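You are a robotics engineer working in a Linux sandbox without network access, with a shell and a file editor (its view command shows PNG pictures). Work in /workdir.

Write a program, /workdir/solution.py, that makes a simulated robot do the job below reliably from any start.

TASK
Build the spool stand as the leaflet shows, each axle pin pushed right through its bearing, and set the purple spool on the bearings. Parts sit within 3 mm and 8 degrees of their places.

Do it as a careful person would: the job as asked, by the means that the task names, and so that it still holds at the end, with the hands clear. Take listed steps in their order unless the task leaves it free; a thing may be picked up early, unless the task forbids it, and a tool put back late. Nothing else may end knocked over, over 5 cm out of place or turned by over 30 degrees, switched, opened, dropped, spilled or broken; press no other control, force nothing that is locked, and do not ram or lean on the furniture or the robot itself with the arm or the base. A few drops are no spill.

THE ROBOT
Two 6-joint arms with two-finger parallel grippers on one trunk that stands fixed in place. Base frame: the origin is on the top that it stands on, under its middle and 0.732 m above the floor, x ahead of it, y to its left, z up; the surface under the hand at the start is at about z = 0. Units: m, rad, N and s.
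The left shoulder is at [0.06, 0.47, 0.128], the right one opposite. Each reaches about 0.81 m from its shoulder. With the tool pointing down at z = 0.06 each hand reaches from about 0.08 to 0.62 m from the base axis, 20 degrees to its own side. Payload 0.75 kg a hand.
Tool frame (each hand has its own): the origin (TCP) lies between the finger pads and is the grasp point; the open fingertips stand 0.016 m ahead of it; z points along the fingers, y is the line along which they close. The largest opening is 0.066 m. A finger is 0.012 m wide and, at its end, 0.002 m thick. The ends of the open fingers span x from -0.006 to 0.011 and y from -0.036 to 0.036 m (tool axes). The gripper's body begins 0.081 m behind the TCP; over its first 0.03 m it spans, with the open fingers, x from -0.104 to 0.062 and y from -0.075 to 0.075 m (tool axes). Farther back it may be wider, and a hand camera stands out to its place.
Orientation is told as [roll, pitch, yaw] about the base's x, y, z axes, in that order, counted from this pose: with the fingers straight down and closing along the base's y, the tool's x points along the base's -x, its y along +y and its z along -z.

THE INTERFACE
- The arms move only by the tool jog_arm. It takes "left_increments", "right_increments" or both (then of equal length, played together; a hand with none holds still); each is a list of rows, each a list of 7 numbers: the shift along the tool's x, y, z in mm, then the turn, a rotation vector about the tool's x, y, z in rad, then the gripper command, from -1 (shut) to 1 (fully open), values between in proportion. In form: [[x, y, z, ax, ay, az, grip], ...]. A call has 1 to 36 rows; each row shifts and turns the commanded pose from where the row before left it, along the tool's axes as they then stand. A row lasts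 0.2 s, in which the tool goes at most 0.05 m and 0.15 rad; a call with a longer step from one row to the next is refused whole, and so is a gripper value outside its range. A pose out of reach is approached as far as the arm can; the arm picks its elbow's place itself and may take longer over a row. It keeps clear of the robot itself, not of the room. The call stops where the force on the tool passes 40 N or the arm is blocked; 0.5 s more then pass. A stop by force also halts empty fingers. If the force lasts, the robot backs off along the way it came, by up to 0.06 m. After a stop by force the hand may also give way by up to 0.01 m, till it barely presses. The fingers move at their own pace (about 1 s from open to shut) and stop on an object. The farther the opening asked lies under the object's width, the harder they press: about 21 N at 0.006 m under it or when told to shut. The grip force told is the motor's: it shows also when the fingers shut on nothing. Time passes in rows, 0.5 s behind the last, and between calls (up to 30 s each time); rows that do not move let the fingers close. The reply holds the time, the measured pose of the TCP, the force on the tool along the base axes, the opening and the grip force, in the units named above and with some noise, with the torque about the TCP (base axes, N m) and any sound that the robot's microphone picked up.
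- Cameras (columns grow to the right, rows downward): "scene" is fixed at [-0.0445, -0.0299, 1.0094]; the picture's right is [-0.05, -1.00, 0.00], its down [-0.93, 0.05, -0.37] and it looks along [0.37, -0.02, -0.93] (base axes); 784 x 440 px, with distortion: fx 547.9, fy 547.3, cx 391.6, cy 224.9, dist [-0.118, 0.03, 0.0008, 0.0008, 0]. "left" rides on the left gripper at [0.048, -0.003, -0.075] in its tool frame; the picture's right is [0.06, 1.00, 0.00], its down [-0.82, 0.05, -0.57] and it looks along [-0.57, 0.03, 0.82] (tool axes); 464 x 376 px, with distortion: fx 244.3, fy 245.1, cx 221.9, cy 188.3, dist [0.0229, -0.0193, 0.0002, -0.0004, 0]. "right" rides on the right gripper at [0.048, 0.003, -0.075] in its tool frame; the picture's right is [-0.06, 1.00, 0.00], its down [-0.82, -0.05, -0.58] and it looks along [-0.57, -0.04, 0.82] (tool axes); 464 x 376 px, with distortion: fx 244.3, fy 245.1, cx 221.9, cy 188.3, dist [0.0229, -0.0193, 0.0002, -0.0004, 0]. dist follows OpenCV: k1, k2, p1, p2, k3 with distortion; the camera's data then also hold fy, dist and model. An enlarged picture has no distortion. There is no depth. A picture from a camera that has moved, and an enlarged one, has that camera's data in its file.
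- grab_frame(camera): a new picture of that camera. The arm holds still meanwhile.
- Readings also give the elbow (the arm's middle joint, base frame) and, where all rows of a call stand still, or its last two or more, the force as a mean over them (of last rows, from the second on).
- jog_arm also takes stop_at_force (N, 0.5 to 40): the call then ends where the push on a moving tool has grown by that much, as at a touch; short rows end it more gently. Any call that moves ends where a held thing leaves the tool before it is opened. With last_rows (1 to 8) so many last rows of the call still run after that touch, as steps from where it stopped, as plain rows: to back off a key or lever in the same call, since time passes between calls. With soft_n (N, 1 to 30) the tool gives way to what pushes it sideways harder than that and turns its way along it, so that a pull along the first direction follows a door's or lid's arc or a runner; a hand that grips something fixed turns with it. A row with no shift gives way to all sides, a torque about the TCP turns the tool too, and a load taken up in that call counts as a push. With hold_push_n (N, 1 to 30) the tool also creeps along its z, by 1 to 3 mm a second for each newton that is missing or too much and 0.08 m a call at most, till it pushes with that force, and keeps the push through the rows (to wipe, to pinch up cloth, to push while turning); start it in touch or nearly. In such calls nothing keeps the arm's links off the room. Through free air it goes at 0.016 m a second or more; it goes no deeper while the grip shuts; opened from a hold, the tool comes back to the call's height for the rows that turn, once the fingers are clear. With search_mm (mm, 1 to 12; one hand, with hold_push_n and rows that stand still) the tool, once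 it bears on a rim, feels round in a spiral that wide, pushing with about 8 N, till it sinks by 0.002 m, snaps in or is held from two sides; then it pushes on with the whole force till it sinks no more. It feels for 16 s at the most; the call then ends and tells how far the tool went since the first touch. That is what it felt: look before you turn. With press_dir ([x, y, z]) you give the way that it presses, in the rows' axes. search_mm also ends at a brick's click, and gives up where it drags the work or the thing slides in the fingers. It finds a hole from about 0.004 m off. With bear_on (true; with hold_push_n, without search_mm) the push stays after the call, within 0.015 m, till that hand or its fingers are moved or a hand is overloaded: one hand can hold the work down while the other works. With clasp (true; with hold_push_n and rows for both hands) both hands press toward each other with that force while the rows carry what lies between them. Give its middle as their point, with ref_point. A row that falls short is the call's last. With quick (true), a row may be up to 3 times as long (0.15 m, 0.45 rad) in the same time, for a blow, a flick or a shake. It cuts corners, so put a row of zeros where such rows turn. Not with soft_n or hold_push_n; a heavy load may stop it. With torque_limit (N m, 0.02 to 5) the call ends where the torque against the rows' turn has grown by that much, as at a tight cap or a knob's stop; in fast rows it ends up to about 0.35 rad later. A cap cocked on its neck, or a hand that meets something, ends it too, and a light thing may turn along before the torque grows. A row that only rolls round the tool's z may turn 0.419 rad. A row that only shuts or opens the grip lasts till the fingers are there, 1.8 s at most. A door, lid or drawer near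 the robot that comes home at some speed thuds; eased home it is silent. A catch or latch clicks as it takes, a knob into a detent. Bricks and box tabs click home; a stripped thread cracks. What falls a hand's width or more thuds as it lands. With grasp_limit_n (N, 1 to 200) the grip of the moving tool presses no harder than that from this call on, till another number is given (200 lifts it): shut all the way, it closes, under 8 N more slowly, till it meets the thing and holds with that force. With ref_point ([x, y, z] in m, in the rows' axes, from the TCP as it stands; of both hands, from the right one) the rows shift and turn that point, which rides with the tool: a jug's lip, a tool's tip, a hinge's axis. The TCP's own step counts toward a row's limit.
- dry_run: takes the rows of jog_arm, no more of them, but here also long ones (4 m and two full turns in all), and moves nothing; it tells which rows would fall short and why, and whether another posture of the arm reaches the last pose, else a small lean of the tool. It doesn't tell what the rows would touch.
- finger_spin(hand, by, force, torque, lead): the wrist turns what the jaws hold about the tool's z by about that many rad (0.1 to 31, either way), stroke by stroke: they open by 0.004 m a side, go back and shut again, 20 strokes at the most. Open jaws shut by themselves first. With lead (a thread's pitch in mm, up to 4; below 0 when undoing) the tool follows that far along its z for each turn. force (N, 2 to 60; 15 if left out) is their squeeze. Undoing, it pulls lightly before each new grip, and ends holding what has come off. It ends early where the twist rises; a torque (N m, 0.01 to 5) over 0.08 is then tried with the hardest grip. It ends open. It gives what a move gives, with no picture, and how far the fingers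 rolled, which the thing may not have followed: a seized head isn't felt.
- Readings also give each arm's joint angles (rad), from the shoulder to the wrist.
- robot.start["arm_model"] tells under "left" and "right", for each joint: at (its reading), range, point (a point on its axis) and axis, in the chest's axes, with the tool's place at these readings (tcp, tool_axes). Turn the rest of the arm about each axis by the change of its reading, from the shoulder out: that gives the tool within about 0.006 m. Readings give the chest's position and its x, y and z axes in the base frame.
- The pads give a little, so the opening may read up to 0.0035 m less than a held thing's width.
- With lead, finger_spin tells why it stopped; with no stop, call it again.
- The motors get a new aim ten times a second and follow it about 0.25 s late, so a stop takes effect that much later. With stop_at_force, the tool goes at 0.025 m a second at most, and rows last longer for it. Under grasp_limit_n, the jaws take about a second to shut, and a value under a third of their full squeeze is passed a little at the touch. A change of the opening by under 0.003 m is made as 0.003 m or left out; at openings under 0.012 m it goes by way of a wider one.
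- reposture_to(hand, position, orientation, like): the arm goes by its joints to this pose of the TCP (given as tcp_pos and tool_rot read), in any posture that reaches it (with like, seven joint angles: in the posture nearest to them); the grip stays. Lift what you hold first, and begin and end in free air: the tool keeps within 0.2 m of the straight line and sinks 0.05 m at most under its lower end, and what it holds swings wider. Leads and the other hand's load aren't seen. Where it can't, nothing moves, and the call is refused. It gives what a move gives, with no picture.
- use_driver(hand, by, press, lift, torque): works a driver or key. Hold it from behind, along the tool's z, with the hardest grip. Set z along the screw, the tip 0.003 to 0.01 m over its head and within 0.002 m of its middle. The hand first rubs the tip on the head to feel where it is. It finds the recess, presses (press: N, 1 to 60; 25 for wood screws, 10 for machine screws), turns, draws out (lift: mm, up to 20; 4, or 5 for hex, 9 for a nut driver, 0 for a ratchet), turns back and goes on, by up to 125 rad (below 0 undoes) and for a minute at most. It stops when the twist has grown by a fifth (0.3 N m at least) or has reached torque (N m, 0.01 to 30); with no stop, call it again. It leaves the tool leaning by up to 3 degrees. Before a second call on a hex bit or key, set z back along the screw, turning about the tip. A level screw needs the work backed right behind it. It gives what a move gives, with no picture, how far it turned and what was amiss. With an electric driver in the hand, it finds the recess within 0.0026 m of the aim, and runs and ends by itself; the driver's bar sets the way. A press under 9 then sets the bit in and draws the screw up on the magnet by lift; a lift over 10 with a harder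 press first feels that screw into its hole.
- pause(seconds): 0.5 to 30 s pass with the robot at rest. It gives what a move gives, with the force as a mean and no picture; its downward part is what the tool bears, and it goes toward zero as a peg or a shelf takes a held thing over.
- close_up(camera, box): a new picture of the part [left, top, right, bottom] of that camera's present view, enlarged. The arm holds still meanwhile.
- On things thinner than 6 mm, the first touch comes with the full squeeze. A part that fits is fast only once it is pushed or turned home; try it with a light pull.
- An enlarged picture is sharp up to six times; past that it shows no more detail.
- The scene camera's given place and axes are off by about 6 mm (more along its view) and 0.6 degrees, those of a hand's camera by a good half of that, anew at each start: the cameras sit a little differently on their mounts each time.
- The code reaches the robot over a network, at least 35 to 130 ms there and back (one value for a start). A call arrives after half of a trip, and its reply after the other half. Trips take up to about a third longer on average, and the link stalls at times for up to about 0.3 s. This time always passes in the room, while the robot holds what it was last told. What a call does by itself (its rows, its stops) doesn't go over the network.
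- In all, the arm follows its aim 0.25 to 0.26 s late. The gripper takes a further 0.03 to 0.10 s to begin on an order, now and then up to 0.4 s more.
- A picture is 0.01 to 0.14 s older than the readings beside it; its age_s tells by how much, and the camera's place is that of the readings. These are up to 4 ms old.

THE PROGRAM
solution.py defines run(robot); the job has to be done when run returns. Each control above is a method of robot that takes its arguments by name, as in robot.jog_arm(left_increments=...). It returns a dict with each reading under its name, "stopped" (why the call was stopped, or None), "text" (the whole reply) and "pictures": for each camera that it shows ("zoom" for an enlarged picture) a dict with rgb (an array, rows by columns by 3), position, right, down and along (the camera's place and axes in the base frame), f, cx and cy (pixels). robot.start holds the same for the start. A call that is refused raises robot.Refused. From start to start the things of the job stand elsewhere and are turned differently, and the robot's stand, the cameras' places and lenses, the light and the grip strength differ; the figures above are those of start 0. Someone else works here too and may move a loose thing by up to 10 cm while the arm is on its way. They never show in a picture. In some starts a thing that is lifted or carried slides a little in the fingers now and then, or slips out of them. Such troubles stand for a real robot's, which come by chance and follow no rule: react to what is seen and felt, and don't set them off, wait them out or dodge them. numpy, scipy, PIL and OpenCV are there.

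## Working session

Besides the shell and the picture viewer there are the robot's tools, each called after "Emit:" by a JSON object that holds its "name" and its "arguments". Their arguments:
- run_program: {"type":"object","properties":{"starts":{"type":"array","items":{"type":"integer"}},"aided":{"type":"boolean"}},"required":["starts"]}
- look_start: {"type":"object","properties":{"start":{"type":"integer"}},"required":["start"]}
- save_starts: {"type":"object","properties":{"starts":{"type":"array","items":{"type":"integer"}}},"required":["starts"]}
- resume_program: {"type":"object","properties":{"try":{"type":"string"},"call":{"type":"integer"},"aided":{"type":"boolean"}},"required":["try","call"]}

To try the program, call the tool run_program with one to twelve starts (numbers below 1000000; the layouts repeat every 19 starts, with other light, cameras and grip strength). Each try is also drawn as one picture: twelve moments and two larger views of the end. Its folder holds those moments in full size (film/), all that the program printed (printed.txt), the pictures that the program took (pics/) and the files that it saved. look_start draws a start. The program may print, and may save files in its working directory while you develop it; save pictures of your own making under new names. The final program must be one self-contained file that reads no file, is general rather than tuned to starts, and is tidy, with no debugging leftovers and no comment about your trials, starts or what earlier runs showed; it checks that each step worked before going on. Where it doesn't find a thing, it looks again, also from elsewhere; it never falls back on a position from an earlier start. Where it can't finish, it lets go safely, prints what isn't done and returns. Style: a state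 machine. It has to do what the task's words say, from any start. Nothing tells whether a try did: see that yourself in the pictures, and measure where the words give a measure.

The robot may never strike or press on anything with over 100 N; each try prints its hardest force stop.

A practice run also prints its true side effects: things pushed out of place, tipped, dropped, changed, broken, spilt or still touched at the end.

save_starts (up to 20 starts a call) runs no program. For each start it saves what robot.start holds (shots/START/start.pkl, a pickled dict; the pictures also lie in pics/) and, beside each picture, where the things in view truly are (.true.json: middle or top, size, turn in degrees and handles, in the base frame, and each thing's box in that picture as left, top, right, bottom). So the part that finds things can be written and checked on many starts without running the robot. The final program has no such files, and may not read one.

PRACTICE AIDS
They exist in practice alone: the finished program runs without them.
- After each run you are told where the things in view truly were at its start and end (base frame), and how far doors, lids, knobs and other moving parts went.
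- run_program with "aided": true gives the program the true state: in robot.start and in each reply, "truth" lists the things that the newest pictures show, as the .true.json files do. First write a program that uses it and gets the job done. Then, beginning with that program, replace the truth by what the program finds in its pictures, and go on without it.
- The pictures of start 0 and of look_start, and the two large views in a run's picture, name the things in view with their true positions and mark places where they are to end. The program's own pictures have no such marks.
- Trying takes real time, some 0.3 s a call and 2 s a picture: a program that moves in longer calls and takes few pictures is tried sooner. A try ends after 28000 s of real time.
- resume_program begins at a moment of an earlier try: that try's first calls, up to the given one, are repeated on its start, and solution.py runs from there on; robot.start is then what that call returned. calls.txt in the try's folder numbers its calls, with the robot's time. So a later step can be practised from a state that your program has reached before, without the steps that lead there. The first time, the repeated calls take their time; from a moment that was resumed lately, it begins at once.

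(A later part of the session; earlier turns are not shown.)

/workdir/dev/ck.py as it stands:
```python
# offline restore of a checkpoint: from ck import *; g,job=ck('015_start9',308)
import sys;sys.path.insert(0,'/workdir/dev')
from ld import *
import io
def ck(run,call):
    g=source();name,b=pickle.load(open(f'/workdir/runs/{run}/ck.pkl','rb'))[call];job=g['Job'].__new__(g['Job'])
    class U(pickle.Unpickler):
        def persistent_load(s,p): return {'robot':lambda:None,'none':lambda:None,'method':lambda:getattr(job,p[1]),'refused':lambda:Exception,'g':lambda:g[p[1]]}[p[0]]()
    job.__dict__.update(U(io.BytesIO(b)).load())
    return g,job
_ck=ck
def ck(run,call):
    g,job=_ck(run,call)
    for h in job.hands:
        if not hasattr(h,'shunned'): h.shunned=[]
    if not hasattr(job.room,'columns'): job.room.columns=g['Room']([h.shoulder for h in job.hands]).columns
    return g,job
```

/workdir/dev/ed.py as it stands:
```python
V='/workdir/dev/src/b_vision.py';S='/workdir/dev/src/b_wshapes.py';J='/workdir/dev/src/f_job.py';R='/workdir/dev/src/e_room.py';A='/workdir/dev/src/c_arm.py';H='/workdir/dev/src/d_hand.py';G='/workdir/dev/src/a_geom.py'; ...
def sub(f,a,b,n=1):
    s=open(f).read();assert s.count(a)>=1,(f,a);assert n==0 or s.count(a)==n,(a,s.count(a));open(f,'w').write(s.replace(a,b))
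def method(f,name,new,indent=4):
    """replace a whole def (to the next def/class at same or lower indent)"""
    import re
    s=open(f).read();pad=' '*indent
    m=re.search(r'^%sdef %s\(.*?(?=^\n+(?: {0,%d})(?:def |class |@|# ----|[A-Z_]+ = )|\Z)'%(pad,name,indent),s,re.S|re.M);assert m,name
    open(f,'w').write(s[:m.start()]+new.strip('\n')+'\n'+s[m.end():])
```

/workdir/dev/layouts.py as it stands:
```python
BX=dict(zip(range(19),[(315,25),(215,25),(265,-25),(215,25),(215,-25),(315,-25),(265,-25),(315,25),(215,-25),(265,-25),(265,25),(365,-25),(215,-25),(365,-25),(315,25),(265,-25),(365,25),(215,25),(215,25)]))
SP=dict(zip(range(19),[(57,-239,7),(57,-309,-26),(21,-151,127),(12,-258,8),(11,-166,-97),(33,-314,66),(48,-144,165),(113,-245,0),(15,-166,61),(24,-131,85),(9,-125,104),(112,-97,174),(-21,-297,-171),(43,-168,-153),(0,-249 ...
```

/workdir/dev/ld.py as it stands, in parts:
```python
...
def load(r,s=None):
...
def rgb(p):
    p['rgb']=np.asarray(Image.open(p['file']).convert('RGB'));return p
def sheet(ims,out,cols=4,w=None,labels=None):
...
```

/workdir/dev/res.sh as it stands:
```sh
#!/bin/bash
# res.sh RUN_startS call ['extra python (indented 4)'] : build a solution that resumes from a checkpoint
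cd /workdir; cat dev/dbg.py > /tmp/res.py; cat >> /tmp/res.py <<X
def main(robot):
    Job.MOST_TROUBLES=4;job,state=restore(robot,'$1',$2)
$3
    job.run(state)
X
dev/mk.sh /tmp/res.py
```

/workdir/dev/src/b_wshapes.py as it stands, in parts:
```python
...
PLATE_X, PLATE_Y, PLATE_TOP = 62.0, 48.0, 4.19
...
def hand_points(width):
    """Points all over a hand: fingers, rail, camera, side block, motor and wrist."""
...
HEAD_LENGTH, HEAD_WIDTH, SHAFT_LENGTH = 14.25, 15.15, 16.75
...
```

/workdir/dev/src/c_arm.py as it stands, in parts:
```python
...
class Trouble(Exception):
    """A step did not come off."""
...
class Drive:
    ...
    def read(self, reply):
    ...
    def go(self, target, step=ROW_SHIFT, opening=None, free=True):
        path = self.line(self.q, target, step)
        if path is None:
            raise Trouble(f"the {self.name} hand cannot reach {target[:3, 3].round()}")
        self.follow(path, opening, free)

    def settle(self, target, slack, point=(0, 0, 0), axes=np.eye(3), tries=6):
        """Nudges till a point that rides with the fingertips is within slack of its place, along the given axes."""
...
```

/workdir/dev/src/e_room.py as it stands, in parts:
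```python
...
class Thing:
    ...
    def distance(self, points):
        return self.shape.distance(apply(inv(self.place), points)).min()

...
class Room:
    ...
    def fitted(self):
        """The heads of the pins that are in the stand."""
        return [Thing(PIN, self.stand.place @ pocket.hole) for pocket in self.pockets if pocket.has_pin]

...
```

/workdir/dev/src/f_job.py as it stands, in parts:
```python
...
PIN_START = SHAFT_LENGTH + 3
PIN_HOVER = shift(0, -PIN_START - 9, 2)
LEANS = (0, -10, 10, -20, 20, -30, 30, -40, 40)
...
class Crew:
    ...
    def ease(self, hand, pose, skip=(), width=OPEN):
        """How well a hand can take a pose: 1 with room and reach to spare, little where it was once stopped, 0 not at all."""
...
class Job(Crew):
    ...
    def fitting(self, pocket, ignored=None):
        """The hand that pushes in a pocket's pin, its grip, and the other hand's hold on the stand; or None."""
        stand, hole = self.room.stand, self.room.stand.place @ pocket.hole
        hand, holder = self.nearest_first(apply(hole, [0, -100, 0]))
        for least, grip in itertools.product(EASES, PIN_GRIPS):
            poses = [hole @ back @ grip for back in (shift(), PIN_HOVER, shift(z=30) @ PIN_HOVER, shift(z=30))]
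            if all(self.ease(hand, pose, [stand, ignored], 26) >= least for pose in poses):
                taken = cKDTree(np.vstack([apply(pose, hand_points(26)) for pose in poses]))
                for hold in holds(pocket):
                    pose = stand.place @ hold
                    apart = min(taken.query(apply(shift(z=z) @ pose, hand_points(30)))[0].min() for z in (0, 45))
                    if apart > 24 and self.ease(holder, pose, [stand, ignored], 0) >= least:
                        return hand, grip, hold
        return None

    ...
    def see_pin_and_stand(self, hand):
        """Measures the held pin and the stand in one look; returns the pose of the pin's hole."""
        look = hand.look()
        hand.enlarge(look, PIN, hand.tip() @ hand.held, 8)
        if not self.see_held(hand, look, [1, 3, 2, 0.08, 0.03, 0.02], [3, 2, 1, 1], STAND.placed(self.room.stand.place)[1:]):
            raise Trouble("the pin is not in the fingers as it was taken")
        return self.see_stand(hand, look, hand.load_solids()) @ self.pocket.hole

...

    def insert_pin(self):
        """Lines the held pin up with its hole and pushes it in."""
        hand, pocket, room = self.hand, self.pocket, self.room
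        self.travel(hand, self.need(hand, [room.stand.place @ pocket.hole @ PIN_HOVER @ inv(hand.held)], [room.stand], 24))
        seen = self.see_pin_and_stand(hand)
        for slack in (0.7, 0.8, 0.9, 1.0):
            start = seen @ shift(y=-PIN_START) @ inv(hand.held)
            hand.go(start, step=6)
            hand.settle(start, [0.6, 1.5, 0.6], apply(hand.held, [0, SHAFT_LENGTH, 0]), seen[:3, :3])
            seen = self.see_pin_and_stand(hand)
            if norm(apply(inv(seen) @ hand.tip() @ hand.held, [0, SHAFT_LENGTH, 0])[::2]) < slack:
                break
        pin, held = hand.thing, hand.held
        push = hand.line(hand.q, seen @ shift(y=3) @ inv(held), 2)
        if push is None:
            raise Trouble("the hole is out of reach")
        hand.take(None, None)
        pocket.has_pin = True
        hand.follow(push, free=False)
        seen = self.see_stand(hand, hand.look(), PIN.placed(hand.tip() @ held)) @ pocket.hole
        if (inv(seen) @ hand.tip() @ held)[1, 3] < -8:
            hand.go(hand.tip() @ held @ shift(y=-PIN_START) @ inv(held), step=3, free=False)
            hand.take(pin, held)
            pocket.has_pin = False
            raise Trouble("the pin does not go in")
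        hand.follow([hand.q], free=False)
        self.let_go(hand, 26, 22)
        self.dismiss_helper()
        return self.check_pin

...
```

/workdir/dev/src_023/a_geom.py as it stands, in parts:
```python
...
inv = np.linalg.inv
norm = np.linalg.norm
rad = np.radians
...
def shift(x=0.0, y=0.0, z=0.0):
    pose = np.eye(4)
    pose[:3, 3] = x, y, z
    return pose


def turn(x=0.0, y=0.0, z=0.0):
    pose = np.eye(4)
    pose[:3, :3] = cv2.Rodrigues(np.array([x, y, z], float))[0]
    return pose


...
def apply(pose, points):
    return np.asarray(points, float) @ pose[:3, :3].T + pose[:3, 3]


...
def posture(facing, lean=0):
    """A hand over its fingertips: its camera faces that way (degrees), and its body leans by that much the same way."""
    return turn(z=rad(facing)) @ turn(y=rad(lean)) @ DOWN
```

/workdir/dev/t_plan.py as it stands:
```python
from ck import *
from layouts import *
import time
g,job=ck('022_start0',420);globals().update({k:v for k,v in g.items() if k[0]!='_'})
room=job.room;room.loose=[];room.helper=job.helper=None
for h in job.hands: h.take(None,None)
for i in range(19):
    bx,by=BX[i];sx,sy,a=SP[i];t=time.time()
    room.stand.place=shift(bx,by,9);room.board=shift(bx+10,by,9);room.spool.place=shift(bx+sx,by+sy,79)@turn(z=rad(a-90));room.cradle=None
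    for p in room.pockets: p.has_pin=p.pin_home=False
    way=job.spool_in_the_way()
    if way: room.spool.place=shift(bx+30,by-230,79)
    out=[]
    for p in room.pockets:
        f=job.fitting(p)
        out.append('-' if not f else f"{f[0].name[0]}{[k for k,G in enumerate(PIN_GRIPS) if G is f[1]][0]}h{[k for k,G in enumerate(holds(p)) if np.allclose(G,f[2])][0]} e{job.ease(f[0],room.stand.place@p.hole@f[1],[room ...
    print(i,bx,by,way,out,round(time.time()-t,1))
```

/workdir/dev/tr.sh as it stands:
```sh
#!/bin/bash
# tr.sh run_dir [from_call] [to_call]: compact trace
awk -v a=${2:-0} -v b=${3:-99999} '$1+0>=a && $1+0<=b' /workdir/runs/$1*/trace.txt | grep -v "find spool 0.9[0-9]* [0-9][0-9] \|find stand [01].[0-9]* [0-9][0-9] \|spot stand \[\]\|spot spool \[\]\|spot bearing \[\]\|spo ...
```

```bash
cd /workdir/dev; export OMP_NUM_THREADS=1; grep -n -A4 "^def holds" src_018/f_job.py; cat ld.py | head -30; cat > t_push.py <<'X'
from ld import *
import glob,sys
np.set_printoptions(precision=1,suppress=True,linewidth=170)
for d in sorted(sum([glob.glob(f'/workdir/runs/{r}_start*') for r in sys.argv[1:]],[])):
    st,log=pickle.load(open(d+'/rec.pkl','rb'));L={n:(k,kw,r) for n,k,kw,r in log};T=open(d+'/trace.txt').read().split('\n')
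    for i,l in enumerate(T):
        if 'tip at hole' in l and not any('tip at hole' in x for x in T[i+1:i+5]) and 'find stand' in T[i+1]:
            n=int(l.split()[0]);k,kw,r=L[n+1];h='left' if 'left_increments' in kw else 'right';o='left' if h=='right' else 'right'
            num=lambda s:np.array(s.split('[')[1].split(']')[0].split(),float)
            tip=num(l.split('tip at hole')[1]);mv=num(T[i+1].split('moved')[1]);p0=np.array(L[n-2][2].get(h+'_tcp_pos',L[n-1][2].get(h+'_tcp_pos')))*1e3;p1=np.array(r[h+'_tcp_pos'])*1e3
            pin=num(T[i-2].split(' at ')[1]);sd=num(T[i-1].split(' at ')[1]);a=np.radians(sd[5]);x=(pin[0]-sd[0])*np.cos(a)+(pin[1]-sd[1])*np.sin(a)
            s=1 if h=='right' else -1;dy=(p1-p0)@[-np.sin(a),np.cos(a),0]*s;ys=(mv[1]+np.radians(mv[5])*x)*s
            print(d[-7:],n,h[0],f'x{x:4.0f} start',tip,f'went {dy:4.1f} stand {ys:4.1f} gap {16.75-tip[1]-dy+ys:4.1f} F',np.array(r[h+'_wrist_force']),'holder',np.array(r[o+'_wrist_force']),'FAIL' if 'go in' in T[i+3] else '')
X
python3 t_push.py 025 | sed 's/  */ /g'
```

```text
45:def holds(pocket):
46-    """Fingertip poses, in the stand's frame, that press on the plate across from a pocket and lean away from it."""
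47-    end, side = np.sign(pocket.seat[:2, 3])
48-    return [shift(-10 * end, -39 * side, PLATE_TOP + 1.5) @ turn(x=side * rad(away), y=-end * rad(along)) @ posture(-side * 90 + facing)
49-            for facing in (0, 30, -30, 60, -60, 90, -90) for away in (15, 25, 35) for along in (0, 15)]
import pickle,glob,os,sys,numpy as np
from PIL import Image
np.set_printoptions(precision=2,suppress=True,linewidth=170)
def rundir(r,s=None):
    return sorted(glob.glob(f'/workdir/runs/{int(r):03d}_start{"*" if s is None else s}'))[0]
def load(r,s=None):
    d=rundir(r,s);st,log=pickle.load(open(d+'/rec.pkl','rb'))
    fs=[f for f in sorted(glob.glob(d+'/pics/*.png'),key=lambda f:int(os.path.basename(f).split('_')[0])) if not os.path.basename(f).startswith('000')]
    pics=[];last=st
    n=sum(len(e[3]['pictures']) for e in log);fs=fs[len(fs)-n:]
    for e in log:
        if 't' in e[3]: last=e[3]
        for c,p in e[3]['pictures'].items():
            p['file']=fs[len(pics)];p['call']=e[0];p['camera']=e[2].get('camera');p['last']=last;p['truth']=e[3].get('truth');p['zoom']=c=='zoom';pics.append(p)
    return st,log,pics
def rgb(p):
    p['rgb']=np.asarray(Image.open(p['file']).convert('RGB'));return p
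def sheet(ims,out,cols=4,w=None,labels=None):
    from PIL import ImageDraw
    ims=[Image.fromarray(i) for i in ims]
    if w: ims=[im.resize((w,int(im.height*w/im.width)),Image.LANCZOS) for im in ims]
    cw=max(i.width for i in ims);ch=max(i.height for i in ims)
    W=Image.new('RGB',(cw*cols,ch*((len(ims)+cols-1)//cols)))
    for i,im in enumerate(ims):
        if labels: ImageDraw.Draw(im).text((3,3),str(labels[i]),fill=(255,0,0))
        W.paste(im,((i%cols)*cw,(i//cols)*ch))
    W.save(out)
def source(*names):
    g={}
    for f in sorted(glob.glob('/workdir/dev/src/*.py')):
_start1 164 r x 36 start [-0.1 -3.9 0.1] went 21.0 stand -0.1 gap -0.4 F [ -3. -10.5 -4.1] holder [-0.5 -0.5 16.6] 
_start1 215 r x -36 start [ 0. -4.3 -0.4] went 21.8 stand 0.6 gap -0.2 F [-1.2 -7.5 -2.4] holder [ 1.5 -1.5 14.9] 
_start1 258 l x 35 start [ 0.4 -3.3 -0.3] went 21.6 stand 1.4 gap -0.2 F [1.6 1.3 0.8] holder [-0.8 -3.3 17.1] 
_start1 300 l x -36 start [ 0.4 -3.7 0. ] went 21.5 stand 0.7 gap -0.4 F [-1.1 3.2 1.5] holder [-0.6 -2.5 18.1] 
start10 160 r x 37 start [ 0.7 -2.9 -0. ] went 22.4 stand 3.0 gap 0.3 F [5.4 7. 2.7] holder [-0.6 1.3 17.2] 
start10 223 r x -36 start [-0.2 -3.3 -0.8] went 20.7 stand 0.4 gap -0.2 F [-0.5 -2.5 1.5] holder [-0.9 -0.9 18.3] 
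start10 260 l x 37 start [-0.6 -3.7 -0.1] went 21.9 stand 1.6 gap 0.2 F [ 4.9 -4.7 -0.2] holder [-1. -1. 18.] 
start10 295 l x -35 start [-0.6 -2.6 -0.1] went 13.5 stand 7.9 gap 13.8 F [-1.3 12.3 2.2] holder [-0.4 -8.7 18.7] FAIL
start10 325 l x -36 start [-0.4 -3.8 -0.4] went 21.3 stand 0.1 gap -0.7 F [-1.6 4. -1.5] holder [-1.6 -1.8 14.7] 
start12 181 r x 36 start [-0.3 -3. 0.2] went 18.5 stand 2.6 gap 3.9 F [ 0.9 -4.1 -1.2] holder [ 1.6 -3.6 19.7] 
start12 240 r x -36 start [-0.2 -2.8 -0.2] went 17.5 stand 1.2 gap 3.3 F [-0.4 -5.5 0.7] holder [ 0.8 0.7 17.5] 
start12 286 l x 36 start [ 0. -3.2 0.1] went 20.1 stand 0.4 gap 0.2 F [0.4 3.4 0.1] holder [-0.7 -2.1 17.9] 
start12 322 l x -36 start [ 0.3 -1. -0.1] went 18.5 stand 0.4 gap -0.4 F [-0.3 3.1 1.9] holder [-1.1 -1.5 17.1] 
start13 205 r x 36 start [-0.6 -4.1 0.1] went 21.2 stand 0.4 gap 0.1 F [3.5 2.9 1.2] holder [-0.5 -0.1 16.5] 
start13 254 r x -37 start [-0.4 -2.5 -0. ] went 19.6 stand 0.3 gap -0.0 F [-2.6 -5.4 -2.3] holder [-2.8 1.8 16.1] 
start13 293 l x 36 start [ 0.1 -2.8 0.3] went 19.9 stand 0.5 gap 0.2 F [-10.4 11.7 -5.5] holder [ 0.4 -0.3 16.6] 
start13 342 l x -37 start [ 1.1 -3.5 0.3] went 20.5 stand 0.2 gap -0.1 F [ 6.2 -5.1 3.4] holder [-1.2 -1.6 16.6] 
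start14 161 r x 35 start [-0.7 -4.4 0.2] went 21.5 stand 0.1 gap -0.3 F [4.8 6.2 0.9] holder [-0.7 3.1 15.8] 
start14 228 r x -37 start [-0.5 -4.5 -0.2] went 21.7 stand 0.6 gap 0.2 F [2.8 7.4 1.1] holder [-1.7 1.2 17.3] 
start14 274 l x 36 start [-0.2 -2.7 0.4] went 20.0 stand 0.7 gap 0.1 F [-5.4 8.3 -2.4] holder [-0.2 -1.5 16.7] 
start14 314 l x -36 start [ 0.1 -3.4 0.5] went 20.7 stand 0.5 gap -0.1 F [-1.1 5.6 -0.8] holder [-1.4 -2.4 15.6] 
start17 190 r x 35 start [-0.8 -3.4 0.1] went 20.4 stand -0.2 gap -0.5 F [ -5.4 -15. -3.3] holder [-0.3 0.2 16.3] 
start17 269 r x -37 start [-0.6 -3.2 0.5] went 20.4 stand 0.5 gap 0.0 F [ -3.5 -11.3 -3.3] holder [-0.2 -0.4 18. ] 
start17 314 l x 35 start [ 1.3 -1.7 0.2] went 17.3 stand 5.1 gap 6.3 F [ 5.7 -1.9 -2.1] holder [-0.9 -3.9 20.1] 
start17 393 l x -37 start [ 0.8 -3.3 -0.4] went 18.9 stand 1.2 gap 2.4 F [-0.4 7.3 -0.2] holder [-0.7 -4.1 17.4] 
start18 167 r x 37 start [ 0.4 -5.3 -0.5] went 15.0 stand 8.7 gap 15.8 F [ 6.6 -4.3 2.5] holder [ 0.9 4.6 21.8] FAIL
start18 192 r x 37 start [ 0.5 -3.2 0.2] went 11.5 stand 7.2 gap 15.6 F [ -1.2 -18.1 -3.3] holder [-1.1 4.9 21.9] FAIL
start18 245 r x 36 start [ 0.3 -4. 0. ] went 18.2 stand 6.8 gap 9.3 F [ -3.1 -11. -4.2] holder [ 0.7 2.4 18.4] FAIL
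start18 324 r x 37 start [ 0.8 -3.6 0.2] went 15.6 stand 6.2 gap 11.0 F [ 0.1 -5.6 -0.7] holder [ 0.3 2.1 20.4] FAIL
start18 371 r x 37 start [ 0.6 -3.2 0.2] went 10.9 stand 4.7 gap 13.8 F [ 6.6 -5.5 1.4] holder [-0.9 1.7 21. ] FAIL
_start4 228 r x 36 start [ 0.5 -5. 0.5] went 17.7 stand 6.2 gap 10.3 F [-1.5 -9.9 -2.5] holder [-0.1 2.7 20.5] FAIL
_start4 254 r x 36 start [ 0.2 -3.4 -0.4] went 20.1 stand 1.8 gap 1.8 F [-0.6 -1.1 -1.1] holder [ 1.1 1.1 17.1] 
_start4 320 r x -36 start [-0.2 -4.7 -0.2] went 21.6 stand 0.2 gap 0.1 F [ -1.5 -11.1 -2.5] holder [ 0.5 -0.5 16.8] 
_start4 372 l x 34 start [ 1.8 -2.7 0.6] went 18.5 stand 7.4 gap 8.3 F [ 1.4 7.5 -2.2] holder [-0.5 -3.3 22.3] FAIL
_start4 413 l x 35 start [ 0.6 -2.1 -0.2] went 20.0 stand 0.9 gap -0.2 F [2.1 2.6 2.6] holder [ 0.3 -1.2 16.8] 
_start4 455 l x -37 start [ 0.4 -2. -0.2] went 19.9 stand 0.7 gap -0.5 F [-1. 5.9 1.6] holder [ 1.4 2.1 19.2] 
_start7 162 r x 37 start [ 0.7 -3. -0.3] went 19.2 stand 7.0 gap 7.5 F [6.1 5. 0.2] holder [-5.9 9.1 14.6] 
_start7 242 r x -35 start [ 0.9 -4.4 0.1] went 15.5 stand 7.1 gap 12.8 F [ -6.3 -17.9 -1.5] holder [ 1.6 5.5 19.6] FAIL
_start7 272 r x -36 start [ 0.5 -3.9 -0.3] went 23.2 stand 5.1 gap 2.5 F [ 0.5 0.7 -0.7] holder [ 0.4 1.2 17.5] 
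_start7 326 l x 36 start [-0.2 -1.8 -0.1] went 19.6 stand 1.1 gap 0.0 F [ 0. 3.2 -0.2] holder [-3.6 -5.9 14.9] 
_start7 361 l x -36 start [ 0.2 -2.5 -0.5] went 21.0 stand 2.5 gap 0.7 F [-1.3 5.9 -1.1] holder [ 0.7 -0.9 18.8] 
```

```bash
cd /workdir; export OMP_NUM_THREADS=1; cat > /tmp/a.py <<'X'
import sys;sys.path.insert(0,'/workdir/dev')
from ld import *
ims=[];lab=[]
for s,cs in((18,(166,168,191,193,244,246)),(10,(294,296)),):
    st,log,P=load(25,s)
    for c in cs:
        p=[p for p in P if p['call']<=c and not p['zoom']][-1];im=rgb(p)['rgb'];ims.append(im[90:250,130:330]);lab.append(f"s{s} c{p['call']}")
sheet(ims,'/tmp/a.png',4,400,lab)
X
python3 /tmp/a.py
```

```text
(no output)
```

View /tmp/a.png

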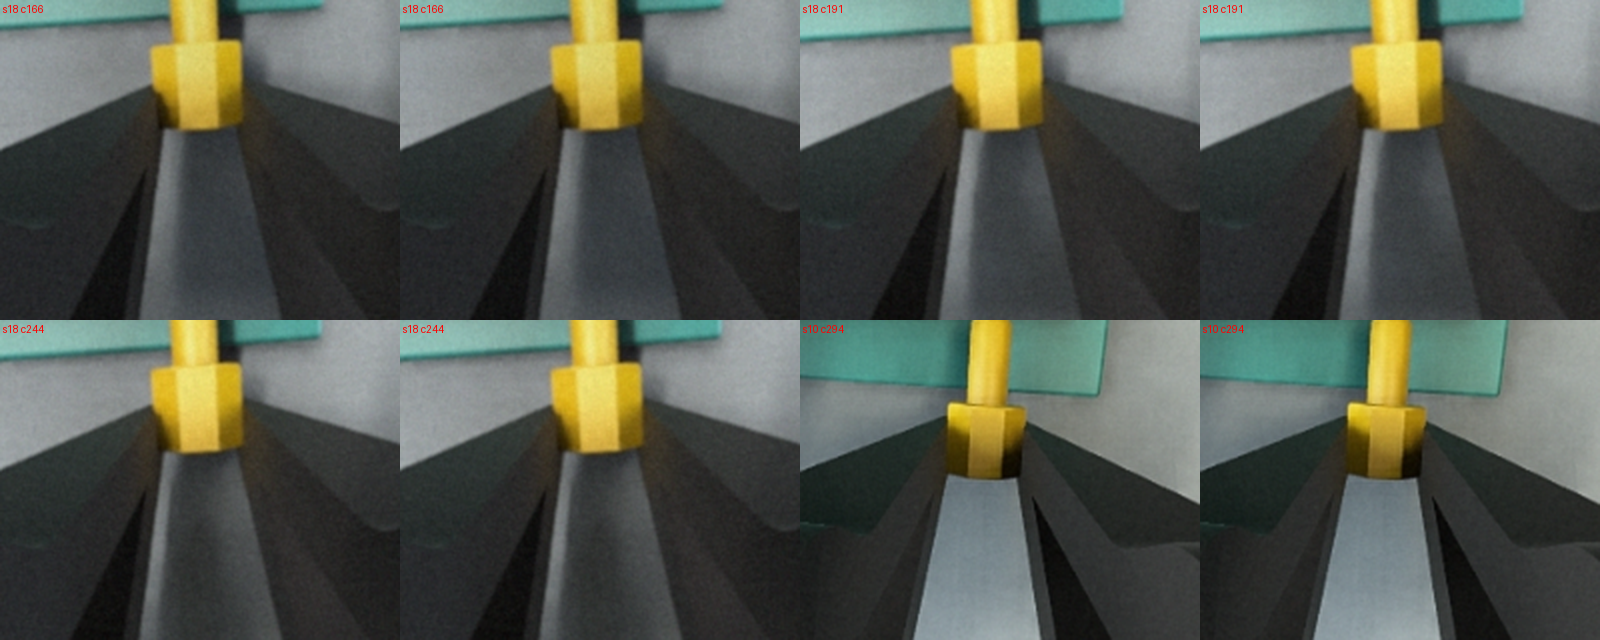

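```bash
cd /workdir; export OMP_NUM_THREADS=1; cat > /tmp/a.py <<'X'
import sys;sys.path.insert(0,'/workdir/dev')
from ld import *
ims=[];lab=[]
for s,cs in((18,(167,169,192,194,245,247)),(10,(295,297)),):
    st,log,P=load(25,s)
    for c in cs:
        p=[p for p in P if p['call']<=c and not p['zoom']][-1];im=rgb(p)['rgb'];ims.append(im[0:150,160:300]);lab.append(f"s{s} c{p['call']}")
sheet(ims,'/tmp/a.png',4,330,lab)
X
python3 /tmp/a.py
```

```text
(no output)
```

View /tmp/a.png

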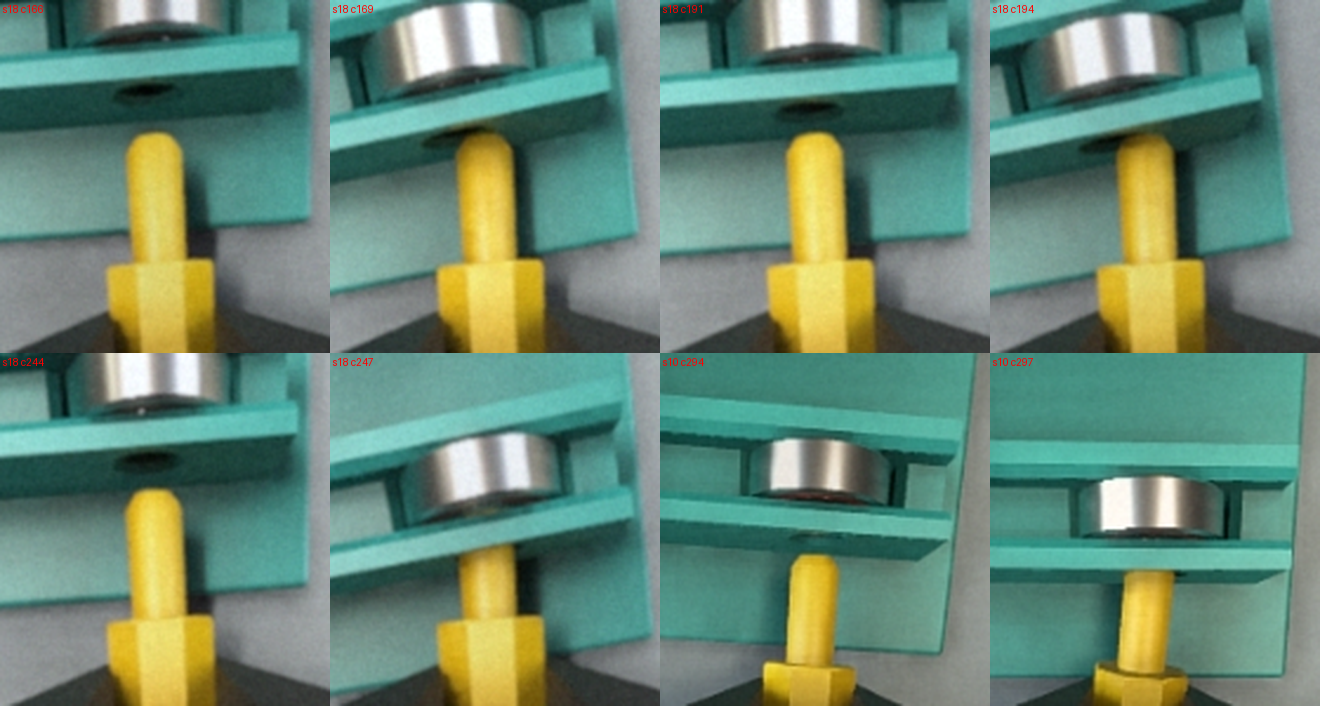

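```bash
cd /workdir/dev; export OMP_NUM_THREADS=1; cat > t_push.py <<'X'
from ld import *
import glob,sys
from scipy.spatial.transform import Rotation as Ro
np.set_printoptions(precision=1,suppress=True,linewidth=170)
for d in sorted(sum([glob.glob(f'/workdir/runs/{r}_start*') for r in sys.argv[1:]],[])):
    st,log=pickle.load(open(d+'/rec.pkl','rb'));L={n:(k,kw,r) for n,k,kw,r in log};T=open(d+'/trace.txt').read().split('\n')
    out=[]
    for i,l in enumerate(T):
        if 'tip at hole' in l and 'find stand' in T[i+1]:
            n=int(l.split()[0]);k,kw,r=L[n+1];h='left' if 'left_increments' in kw else 'right'
            num=lambda s:np.array(s.split('[')[1].split(']')[0].split(),float)
            tip=num(l.split('tip at hole')[1]);mv=num(T[i+1].split('moved')[1]);r0=[L[m][2] for m in range(n,n-6,-1) if h+'_tcp_pos' in L[m][2]][0]
            pin=num(T[i-2].split(' at ')[1]);sd=num(T[i-1].split(' at ')[1]);sd2=num(T[i+1].split(' at ')[1]);a=np.radians(sd[5]);x=(pin[0]-sd[0])*np.cos(a)+(pin[1]-sd[1])*np.sin(a)
            s=1 if h=='right' else -1
            R0,R1=(Ro.from_euler('xyz',q[h+'_tool_rot']) for q in(r0,r));dr=(R1*R0.inv()).as_rotvec()
            dp=(np.array(r[h+'_tcp_pos'])-r0[h+'_tcp_pos'])*1e3+np.cross(dr,[0,s*21,-12]);dp=Ro.from_euler('z',-a).apply(dp)*[s,s,1]
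            hx=(mv[0]+np.radians(mv[5])*s*31.5)*s
            out.append(f"{h[0]} hand({dp[0]:.1f},{dp[2]:.1f}) end({tip[0]+dp[0]-hx:.1f},{tip[2]+dp[2]-sd2[2]+sd[2]:.1f}){'F' if 'go in' in T[i+3] else ''}")
    print(d[-7:],' | '.join(out))
X
python3 t_push.py 025
```

```text
_start1 r hand(-0.1,-0.1) end(0.1,0.7) | r hand(0.5,-0.2) end(0.2,-0.8) | l hand(-1.2,-2.1) end(0.7,-2.2) | l hand(0.4,-0.3) end(1.9,-0.3)
start10 r hand(2.4,0.2) end(0.4,1.0) | r hand(0.6,0.6) end(0.9,0.4) | l hand(-0.8,-0.1) end(-0.3,0.0) | l hand(0.5,-4.4) end(-1.8,-3.9)F | l hand(0.4,-0.3) end(0.4,0.9)
start12 r hand(2.6,-2.0) end(0.6,-0.8) | r hand(0.6,-1.6) end(0.4,-1.5) | l hand(0.5,-1.1) end(0.5,-0.8) | l hand(0.7,-1.1) end(0.9,-1.1)
start13 r hand(0.9,-0.3) end(0.4,-0.2) | r hand(0.7,-0.6) end(-0.3,0.3) | l hand(-0.5,-0.2) end(-0.2,0.3) | l hand(-1.6,-0.7) end(0.3,0.1)
start14 r hand(0.3,-0.6) end(0.2,-0.4) | r hand(0.2,0.3) end(0.0,0.2) | l hand(-0.8,-1.0) end(-0.8,-0.4) | l hand(0.1,-1.2) end(0.5,-0.5)
start16 
start17 r hand(0.4,-0.7) end(0.0,0.3) | r hand(0.2,-1.3) end(-0.1,-0.4) | l hand(-4.7,-2.0) end(0.5,-1.4) | l hand(-0.4,-1.1) end(0.9,-1.1)
start18 r hand(10.4,-3.8) end(2.7,-3.9)F | r hand(10.3,-2.1) end(3.8,-1.3)F | r hand(6.3,0.1) end(-0.6,-0.2)F | r hand(4.7,0.1) end(-0.3,-0.4)F | r hand(5.6,-1.5) end(0.6,-1.1)F
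_start4 r hand(3.8,0.0) end(0.2,-1.0)F | r hand(0.9,0.7) end(0.1,0.5) | r hand(0.4,-0.1) end(0.6,0.0) | l hand(-7.1,-3.5) end(1.0,-2.6)F | l hand(-0.7,-0.5) end(0.3,-0.3) | l hand(-0.4,-0.6) end(0.4,-0.7)
_start7 r hand(5.2,0.5) end(-0.3,0.1) | r hand(0.4,-5.7) end(0.8,-5.6)F | r hand(-0.8,-0.1) end(-0.2,0.1) | l hand(-0.6,-0.6) end(-0.0,-0.6) | l hand(-0.3,-0.4) end(-0.7,-0.3)
```

```bash
cd /workdir/dev; export OMP_NUM_THREADS=1; cat > /tmp/e.py <<'X'
import sys;sys.path.insert(0,'/workdir/dev')
from ed import *
method(J,'holds','''
def holds(pocket):
    """Fingertip poses, in the stand's frame, that press on the plate across from a pocket; those in line with its pin first."""
    end, side = np.sign(pocket.seat[:2, 3])
    return [shift(x * end, -39 * side, PLATE_TOP + 1.5) @ turn(x=side * rad(away), y=-end * rad(along)) @ posture(-side * 90 + facing)
            for x in (AXLE_X, 20, 0) for facing in (0, 30, -30, 60, -60, 90, -90) for away in (15, 25, 35) for along in (0, 15)]
''',0)
sub(J,'''                    if apart > 24 and self.ease(holder, pose, [stand, ignored], 0) >= least:
''','''                    free = all(pin.distance(apply(pose, hand_points(1))) > 3 for pin in self.room.fitted())
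                    if apart > 24 and free and self.ease(holder, pose, [stand, ignored], 0) >= least:
''')
sub(J,'''    def insert_pin(self):''','''    def line_up(self, hole, depth, aside):
        """Brings the held pin's tip to a depth in its hole, that far off the axis; returns the hole and the tip's place in it."""
        hand, tip = self.hand, [0, SHAFT_LENGTH, 0]
        aim = hole @ shift(aside[0], depth - SHAFT_LENGTH, aside[1]) @ inv(hand.held)
        hand.go(aim, step=6 if depth < 0 else 1.5, free=depth < 0)
        hand.settle(aim, [0.6, 1.2, 0.6], apply(hand.held, tip), hole[:3, :3], 6 if depth < 0 else 2)
        hole = self.see_pin_and_stand(hand)
        return hole, apply(inv(hole) @ hand.tip() @ hand.held, tip)

    def insert_pin(self):''')
s=open(J).read();a=s.index("        for slack in (0.7, 0.8");b=s.index("        pin, held = hand.thing, hand.held")
s=s[:a]+'''        for aside in PIN_TRIES:
            for slack in (0.7, 0.9, 1.1):
                seen, tip = self.line_up(seen, -2.5, aside)
                if norm(tip[::2] - aside) < slack:
                    break
            seen, tip = self.line_up(seen, 3.5, aside)
            if tip[1] > 2:
                break
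        else:
            self.line_up(seen, -4, (0, 0))
            raise Trouble("the pin does not find its hole")
'''+s[b:]
open(J,'w').write(s)
sub(J,'PIN_HOVER = ','PIN_TRIES = ((0, 0), (0, 1.2), (0, -1.2), (-1, 0), (1, 0))\nPIN_HOVER = ')
X
python3 /tmp/e.py; sed -i 's/for p in room.pockets:$/for j,p in enumerate(room.pockets):/; s/^        f=job.fitting(p)/        f=job.fitting(p);p.has_pin=True/' t_plan.py; python3 t_plan.py; ./res.sh 025_start18 140 '    job.fitter,job.pin_grip,job.hold=job.fitting(job.pocket);job.MOST_STEPS=3'
```

```text
0 315 25 True ['r1h5 e1.0', 'r1h5 e1.0', 'l0h43 e1.0', 'l0h43 e1.0'] 0.5
1 215 25 False ['r0h2 e1.0', 'r0h2 e1.0', 'l0h52 e1.0', 'l0h43 e1.0'] 0.4
2 265 -25 True ['r1h5 e1.0', 'r1h5 e1.0', 'l0h81 e1.0', 'l0h43 e1.0'] 0.3
3 215 25 False ['r1h5 e1.0', 'r1h5 e0.8', 'l0h52 e1.0', 'l0h58 e1.0'] 0.4
4 215 -25 True ['r1h10 e1.0', 'r1h5 e0.9', 'l0h71 e1.0', 'l0h43 e1.0'] 0.8
5 315 -25 False ['r0h2 e1.0', 'r0h2 e1.0', 'l0h43 e1.0', 'l0h43 e1.0'] 0.3
6 265 -25 True ['r1h5 e1.0', 'r1h5 e1.0', 'l0h81 e1.0', 'l0h43 e1.0'] 0.3
7 315 25 False ['r0h2 e1.0', 'r0h2 e1.0', 'l0h43 e1.0', 'l0h43 e1.0'] 0.3
8 215 -25 True ['r1h10 e1.0', 'r1h5 e0.9', 'l0h71 e1.0', 'l0h43 e1.0'] 0.3
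9 265 -25 True ['r1h5 e1.0', 'r1h5 e1.0', 'l0h81 e1.0', 'l0h43 e1.0'] 0.3
10 265 25 True ['r1h5 e1.0', 'r1h5 e1.0', 'l0h81 e1.0', 'l0h43 e1.0'] 0.3
11 365 -25 True ['r1h5 e1.0', 'r1h5 e1.0', 'l0h43 e1.0', 'l0h43 e1.0'] 0.3
12 215 -25 False ['r0h2 e1.0', 'r1h5 e0.9', 'l0h52 e1.0', 'l0h43 e1.0'] 0.4
13 365 -25 True ['r1h5 e1.0', 'r1h5 e1.0', 'l0h43 e1.0', 'l0h43 e1.0'] 0.3
14 315 25 False ['r1h5 e1.0', 'r1h5 e1.0', 'l0h81 e1.0', 'l0h65 e1.0'] 1.2
15 265 -25 True ['r1h5 e1.0', 'r1h5 e1.0', 'l0h81 e1.0', 'l0h43 e1.0'] 1.0
16 365 25 False ['r1h5 e0.8', 'r1h5 e1.0', 'l0h52 e1.0', 'l0h43 e1.0'] 0.4
17 215 25 True ['r1h5 e1.0', 'r1h5 e0.8', 'l0h71 e1.0', 'l0h43 e1.0'] 0.3
18 215 25 False ['r0h2 e1.0', 'r0h2 e1.0', 'l0h52 e1.0', 'l0h43 e1.0'] 0.4
```

Emit:
{"name": "resume_program", "arguments": {"try": "025_start18", "call": 140}}

```text
start 18: the program ran to its end; ended at 277 s after 37 calls; force stops 0; side effects: none; picture: runs/026_start18/film.png
truly, at the start (base frame, m): ball bearing middle [0.284, 0.315, 0.02], turned 0.0 degrees; axle pin middle [0.171, 0.315, 0.017], turned -90.0 degrees; ball bearing middle [0.284, 0.267, 0.02], turned 0.0 degrees; axle pin middle [0.171, 0.263, 0.017], turned -90.0 degrees; ball bearing middle [0.284, 0.219, 0.02], turned 0.0 degrees; axle pin middle [0.171, 0.211, 0.017], turned -90.0 degrees; ball bearing middle [0.284, 0.171, 0.02], turned 0.0 degrees; axle pin middle [0.171, 0.159, 0.017], turned -90.0 degrees; small filament spool middle [0.32, -0.239, 0.079], turned -83.0 degrees; stand base middle [0.215, 0.025, 0.022], turned -90.0 degrees; stand kit board middle [0.225, 0.025, 0.009], turned -90.0 degrees; spool stand leaflet middle [0.494, 0.023, 0.133], turned -91.0 degrees
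truly, at the end (base frame, m): ball bearing middle [0.18, 0.049, 0.026], turned 1.0 degrees; axle pin middle [0.171, 0.315, 0.017], turned -90.0 degrees; ball bearing middle [0.252, 0.003, 0.026], turned 178.0 degrees; axle pin middle [0.171, 0.263, 0.017], turned -90.0 degrees; ball bearing middle [0.251, 0.049, 0.026], turned 0.0 degrees; axle pin middle [0.171, 0.211, 0.017], turned -90.0 degrees; ball bearing middle [0.179, 0.002, 0.026], turned 0.0 degrees; axle pin middle [0.252, -0.004, 0.026], turned 0.0 degrees; small filament spool middle [0.32, -0.239, 0.079], turned -83.0 degrees
Not done: 3 pin(s), 1 spool not in place.
calls 177
```

```bash
cd /workdir/dev; ./tr.sh 026_start18 | grep -v "find pin" | cut -c1-130;  ./tr.sh 025_start16 100 290 | grep -v "find st\|spot\|find spool" | cut -c1-140 | head -90
```

```text
140 HOLD_STAND right t 220.6
143 find stand 0.98 619 at [220.1 21.7 8.5 -0.4 0.1 -0.1] moved [-1.7 0.5 -0.5 -0.4 0.1 -0.2]
144 settle True [-1.3 0.6 -1.2 0.3 -0 -0.5] q [1.02 0.23 1.96 0.39 0.63 2.3 ]
145 go [0.2 1.1 -0.9 0.2 0.2 -0.3] w 0.0 [-0.9 2.9 -1 ]
146 bear [0.3 -3.5 14.7] [1.31, -3.39, 14.52] [256.3 59.8 14.9]
146 INSERT_PIN right t 234.4
149 find stand 0.78 274 at [219.9 22.1 9.8 0.3 0.5 0.5] moved [-0.3 0.2 0.8 0.3 0.5 0.7]
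149 pin in hand [-0.2 -11.1 -2.3] tip at hole [1 -12.5 2.8] [0 -0.8 -0.3]
151 settle True [0.5 -0 -0.3 0.1 -0.1 -0.2] q [1.05 0.33 1.83 0.32 0.7 2.46]
153 find stand 0.91 414 at [220 22.4 8.9 0.2 0.4 0.6] moved [-0 0.4 -0.1 0.2 0.4 0.1]
153 pin in hand [-0.2 -11.2 -2.2] tip at hole [0.3 -3.9 1.1] [0.5 0.1 0.1]
156 settle True [-0.3 0.2 0.7 -0.3 0.1 0 ] q [1.05 0.33 1.83 0.31 0.7 2.46]
158 find stand 0.91 408 at [220 22.3 9 0.2 0.3 0.7] moved [-0.1 0.1 0 0.2 0.3 0 ]
158 pin in hand [-0.2 -11.2 -2.1] tip at hole [1.1 -3.9 -0.5] [0.4 -0.2 -0.1]
159 settle True [-0 -0.1 0.5 0 -0 0.1] q [1.05 0.33 1.82 0.31 0.72 2.47]
161 find stand 0.92 417 at [220.1 22.2 9 0.2 0.3 0.7] moved [0.1 0 -0 0.2 0.3 0 ]
161 pin in hand [-0.2 -11.2 -2.1] tip at hole [1 -3.4 -0.4] [0 0 -0.2]
162 go [-0.1 0.6 1.3 0.1 0 0.3] w 13.9 [-1.3 -3.6 -3.2]
163 settle True [0.2 -1 0.1 -0.6 -0.5 -0.5] q [1.05 0.35 1.79 0.33 0.73 2.45]
165 find stand 0.9 507 at [220.2 22 9.1 0.1 0.2 0.8] moved [0 -0 0.1 0.1 0.2 0 ]
165 pin in hand [-0.2 -11.1 -2.2] tip at hole [0.3 3.5 0 ] [0.2 0.5 0.4]
167 find stand 0.93 260 at [220.4 22.4 8.6 0.3 0.6 1 ] moved [0.2 0.4 -0.4 0.3 0.6 0.2]
169 grip 26 -> 25.9
171 bear [-4.8 5.4 -3.4] [-3.51, 4.35, -3.62] [256.4 60.5 15.2]
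173 CHECK_PIN right t 265.8
175 find stand 0.99 318 at [222.4 23.5 9.5 -0.7 0 0.6] moved [2.1 1.3 0.5 -0.7 0 -0.4]
176 find head 0.98 231 at [258.4 -6.8 27.9 -0.9 1.4 0.4] moved [-0.2 0.3 0.2 -0.3 1.4 -0.1]
176 find head 0.97 230 at [258.4 -6.8 27.9 -0.9 1.4 0.4] moved [-0.1 0.3 0.3 -0.3 16.4 -0.1]
176 find head 0.98 231 at [258.4 -6.8 27.9 -0.9 1.5 0.4] moved [-0.3 0.3 0.2 -0.3 -13.6 -0.2]
176 FINISH right t 
102 settle True [0.6 -0.2 -0.1 0.6 0.3 -0.2] q [0.98 0.56 1.29 0.05 1.27 0.97]
103 go [0.3 0.3 1.3 0.1 0 0.2] w 6.7 [4.7 -7.7 -1.3]
104 grip 20 -> 19.6
105 CHECK_BEARING left t 174.3
107 shows_seated_bearing True [0.03 1 ]
108 SEARCH left t 
110 rack [436.59 237.58 9 ]
112 LOCATE left t 
115 find pin 0.99 179 at [319.1 161.4 16.9 -0.7 0.3 -90.2] moved [0 -0.1 0.4 -0.6 -0.3 -0.2]
115 GRASP left t 
118 settle True [0.6 0.1 -0.1 -0.1 0.2 0.3] q [0.88 0.3 1.85 0.04 0.98 -2.28]
119 grip 0 -> 14.1
120 go [-0.3 1 0.9 -0 -0 -0.2] w 14.1 [7 -9.6 -0.9]
120 RELAY left t 197.6
125 settle True [0.4 -0.2 0.3 -0 0.1 -0 ] q [1.17 0.84 0.86 0.04 1.44 2.73]
126 go [0 -1.3 -2.4 0 -0.1 -0 ] w 14.1 [-7.3 17.5 -3.7]
127 grip 32 -> 31.9
129 LOCATE right t 
133 find pin 1.0 177 at [267 -56.1 14.8 3.2 3.5 -179.9] moved [-0.1 -0 -1.7 -2.2 2 0.1]
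133 GRASP right t 
141 settle False [-0.8 -0.7 -5.4 -0.5 0.6 -0.1] q [1.1 0.53 1.5 0.01 1.12 -0.44]
141 !! Trouble('the fingers did not get down to the part')
141 RECOVER right t 243.3
142 grip 32 -> 31.7
143 go [1.3 0.7 0.6 -0.1 0 0.1] w 31.9 [-6 -13.2 -1.3]
143 SURVEY right t 245.8
149 LOCATE right t 
152 find pin 1.0 180 at [266.9 -56.2 15.1 2.3 1.5 -179.7] moved [-0.1 0 -1.5 -1 1.5 0.2]
152 GRASP right t 
160 settle False [-1.1 -2.3 -7.3 -1.1 1 -0.3] q [1.16 0.77 1.1 -0.12 1.59 -0.36]
160 !! Trouble('the fingers did not get down to the part')
160 RECOVER right t 272.6
161 grip 32 -> 31.9
162 go [-0.4 -2.3 0.4 0 -0.1 0.1] w 31.9 [-5.3 -13.3 -0.6]
162 SURVEY right t 275.1
168 LOCATE right t 
171 find pin 1.0 179 at [266.9 -56.5 14.8 2.3 1.6 -179.8] moved [-0.1 -0 -1.7 -1 1.5 0.2]
171 GRASP right t 
179 settle False [-0.4 -1.4 -7.6 -0.3 1.1 -0.7] q [1.17 0.78 1.09 -0.13 1.61 -0.36]
179 !! Trouble('the fingers did not get down to the part')
179 RECOVER right t 302.3
180 grip 32 -> 32.3
181 go [-0.1 -0.1 1.5 -0.2 0.1 0 ] w 31.9 [1.7 5.9 5 ]
181 SURVEY right t 304.8
187 LOCATE right t 
190 find pin 1.0 181 at [266.7 -56.3 14.7 1.7 1.4 -179.7] moved [-0.1 0 -1.9 -0.9 1.1 0.3]
190 GRASP right t 
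198 settle False [-0.8 -2.8 -7.7 -1.1 1 -0.6] q [1.16 0.77 1.1 -0.12 1.59 -0.36]
198 !! Trouble('the fingers did not get down to the part')
198 RECOVER right t 331.8
199 grip 32 -> 32.1
200 go [-0.8 -2 2.4 -0.3 0.2 0.1] w 31.9 [0.9 5.9 4.7]
200 SURVEY right t 334.2
206 LOCATE right t 
209 find pin 1.0 180 at [266.7 -56.4 14.7 1.8 1.2 -179.7] moved [-0.1 0 -1.9 -0.7 1.1 0.3]
209 GRASP right t 
217 !! Trouble('the right hand stopped: stopped in row 3 (right hand): the force on the tool passed its limit at 40 N (the readings are from
217 RECOVER right t 361.6
218 grip 32 -> 31.9
219 go [-0.9 -2.4 -8.5 -1.3 0.5 0 ] w 31.9 [-0.5 0.1 3.2]
219 SURVEY right t 364.1
225 LOCATE left t 
228 find pin 1.0 180 at [319.1 213.9 16.9 -0.6 0.2 -90.2] moved [0 -0 0.3 -0.5 -0.3 -0.2]
228 GRASP left t 
231 settle True [-0.4 0.7 -0.5 -0.1 0 0.2] q [0.79 0.2 2.01 0.04 0.93 -2.37]
232 grip 0 -> 14.1
233 go [-1.1 1 0.4 0 -0 -0.2] w 14.1 [5.6 -3.7 -0.2]
233 RELAY left t 389.8
235 settle True [0.4 0.9 -0 0.5 0.4 0.2] q [1.04 0.38 1.67 0.04 1.08 -0.02]
236 go [-0.4 0.3 -0.9 0.1 0.2 -0 ] w 14.1 [-1.3 1.5 0.3]
237 grip 32 -> 31.9
239 LOCATE right t 
243 find pin 0.99 152 at [257.5 115.3 19.1 -0.6 0.2 15.4] moved [-0.7 -2 2.5 -0.6 0.2 0.4]
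244 LOCATE right t 
247 find pin 1.0 142 at [257.2 104.5 15.2 -0.4 0.3 5.9] moved [-0.2 0 -1.3 -0.4 0.3 5.9]
247 GRASP right t 
249 !! Trouble('the right hand stopped: stopped in row 4 (right hand): the force on the tool passed its limit at 41 N (the readings are from
249 RECOVER right t 425.2
250 grip 32 -> 31.9
251 go [-2.8 -1.9 -12.7 -1.6 0.4 0.4] w 31.9 [0.7 2.1 6.2]
251 SURVEY right t 427.7
257 LOCATE left t 
260 find pin 1.0 182 at [319.1 265.7 16.9 -1 0.3 -90.2] moved [0 -0 0.3 -0.8 -0.4 -0.2]
260 GRASP left t 
262 settle True [-0.6 0.3 0.7 0 -0 -0 ] q [0.67 0.11 2.15 0.05 0.88 -2.48]
263 grip 0 -> 14.1
264 go [-1.4 1.2 -1.5 0.2 0.1 -0.2] w 14.1 [3.8 -1.4 -0.9]
264 RELAY left t 453.2
266 settle True [0.8 0.1 -1.2 0.3 -0.3 0 ] q [1.09 0.82 0.89 0.05 1.42 -0.49]
267 go [1.4 -0.3 -3.2 0.1 -0.1 0.2] w 14.1 [-3.2 6.6 -2.3]
```

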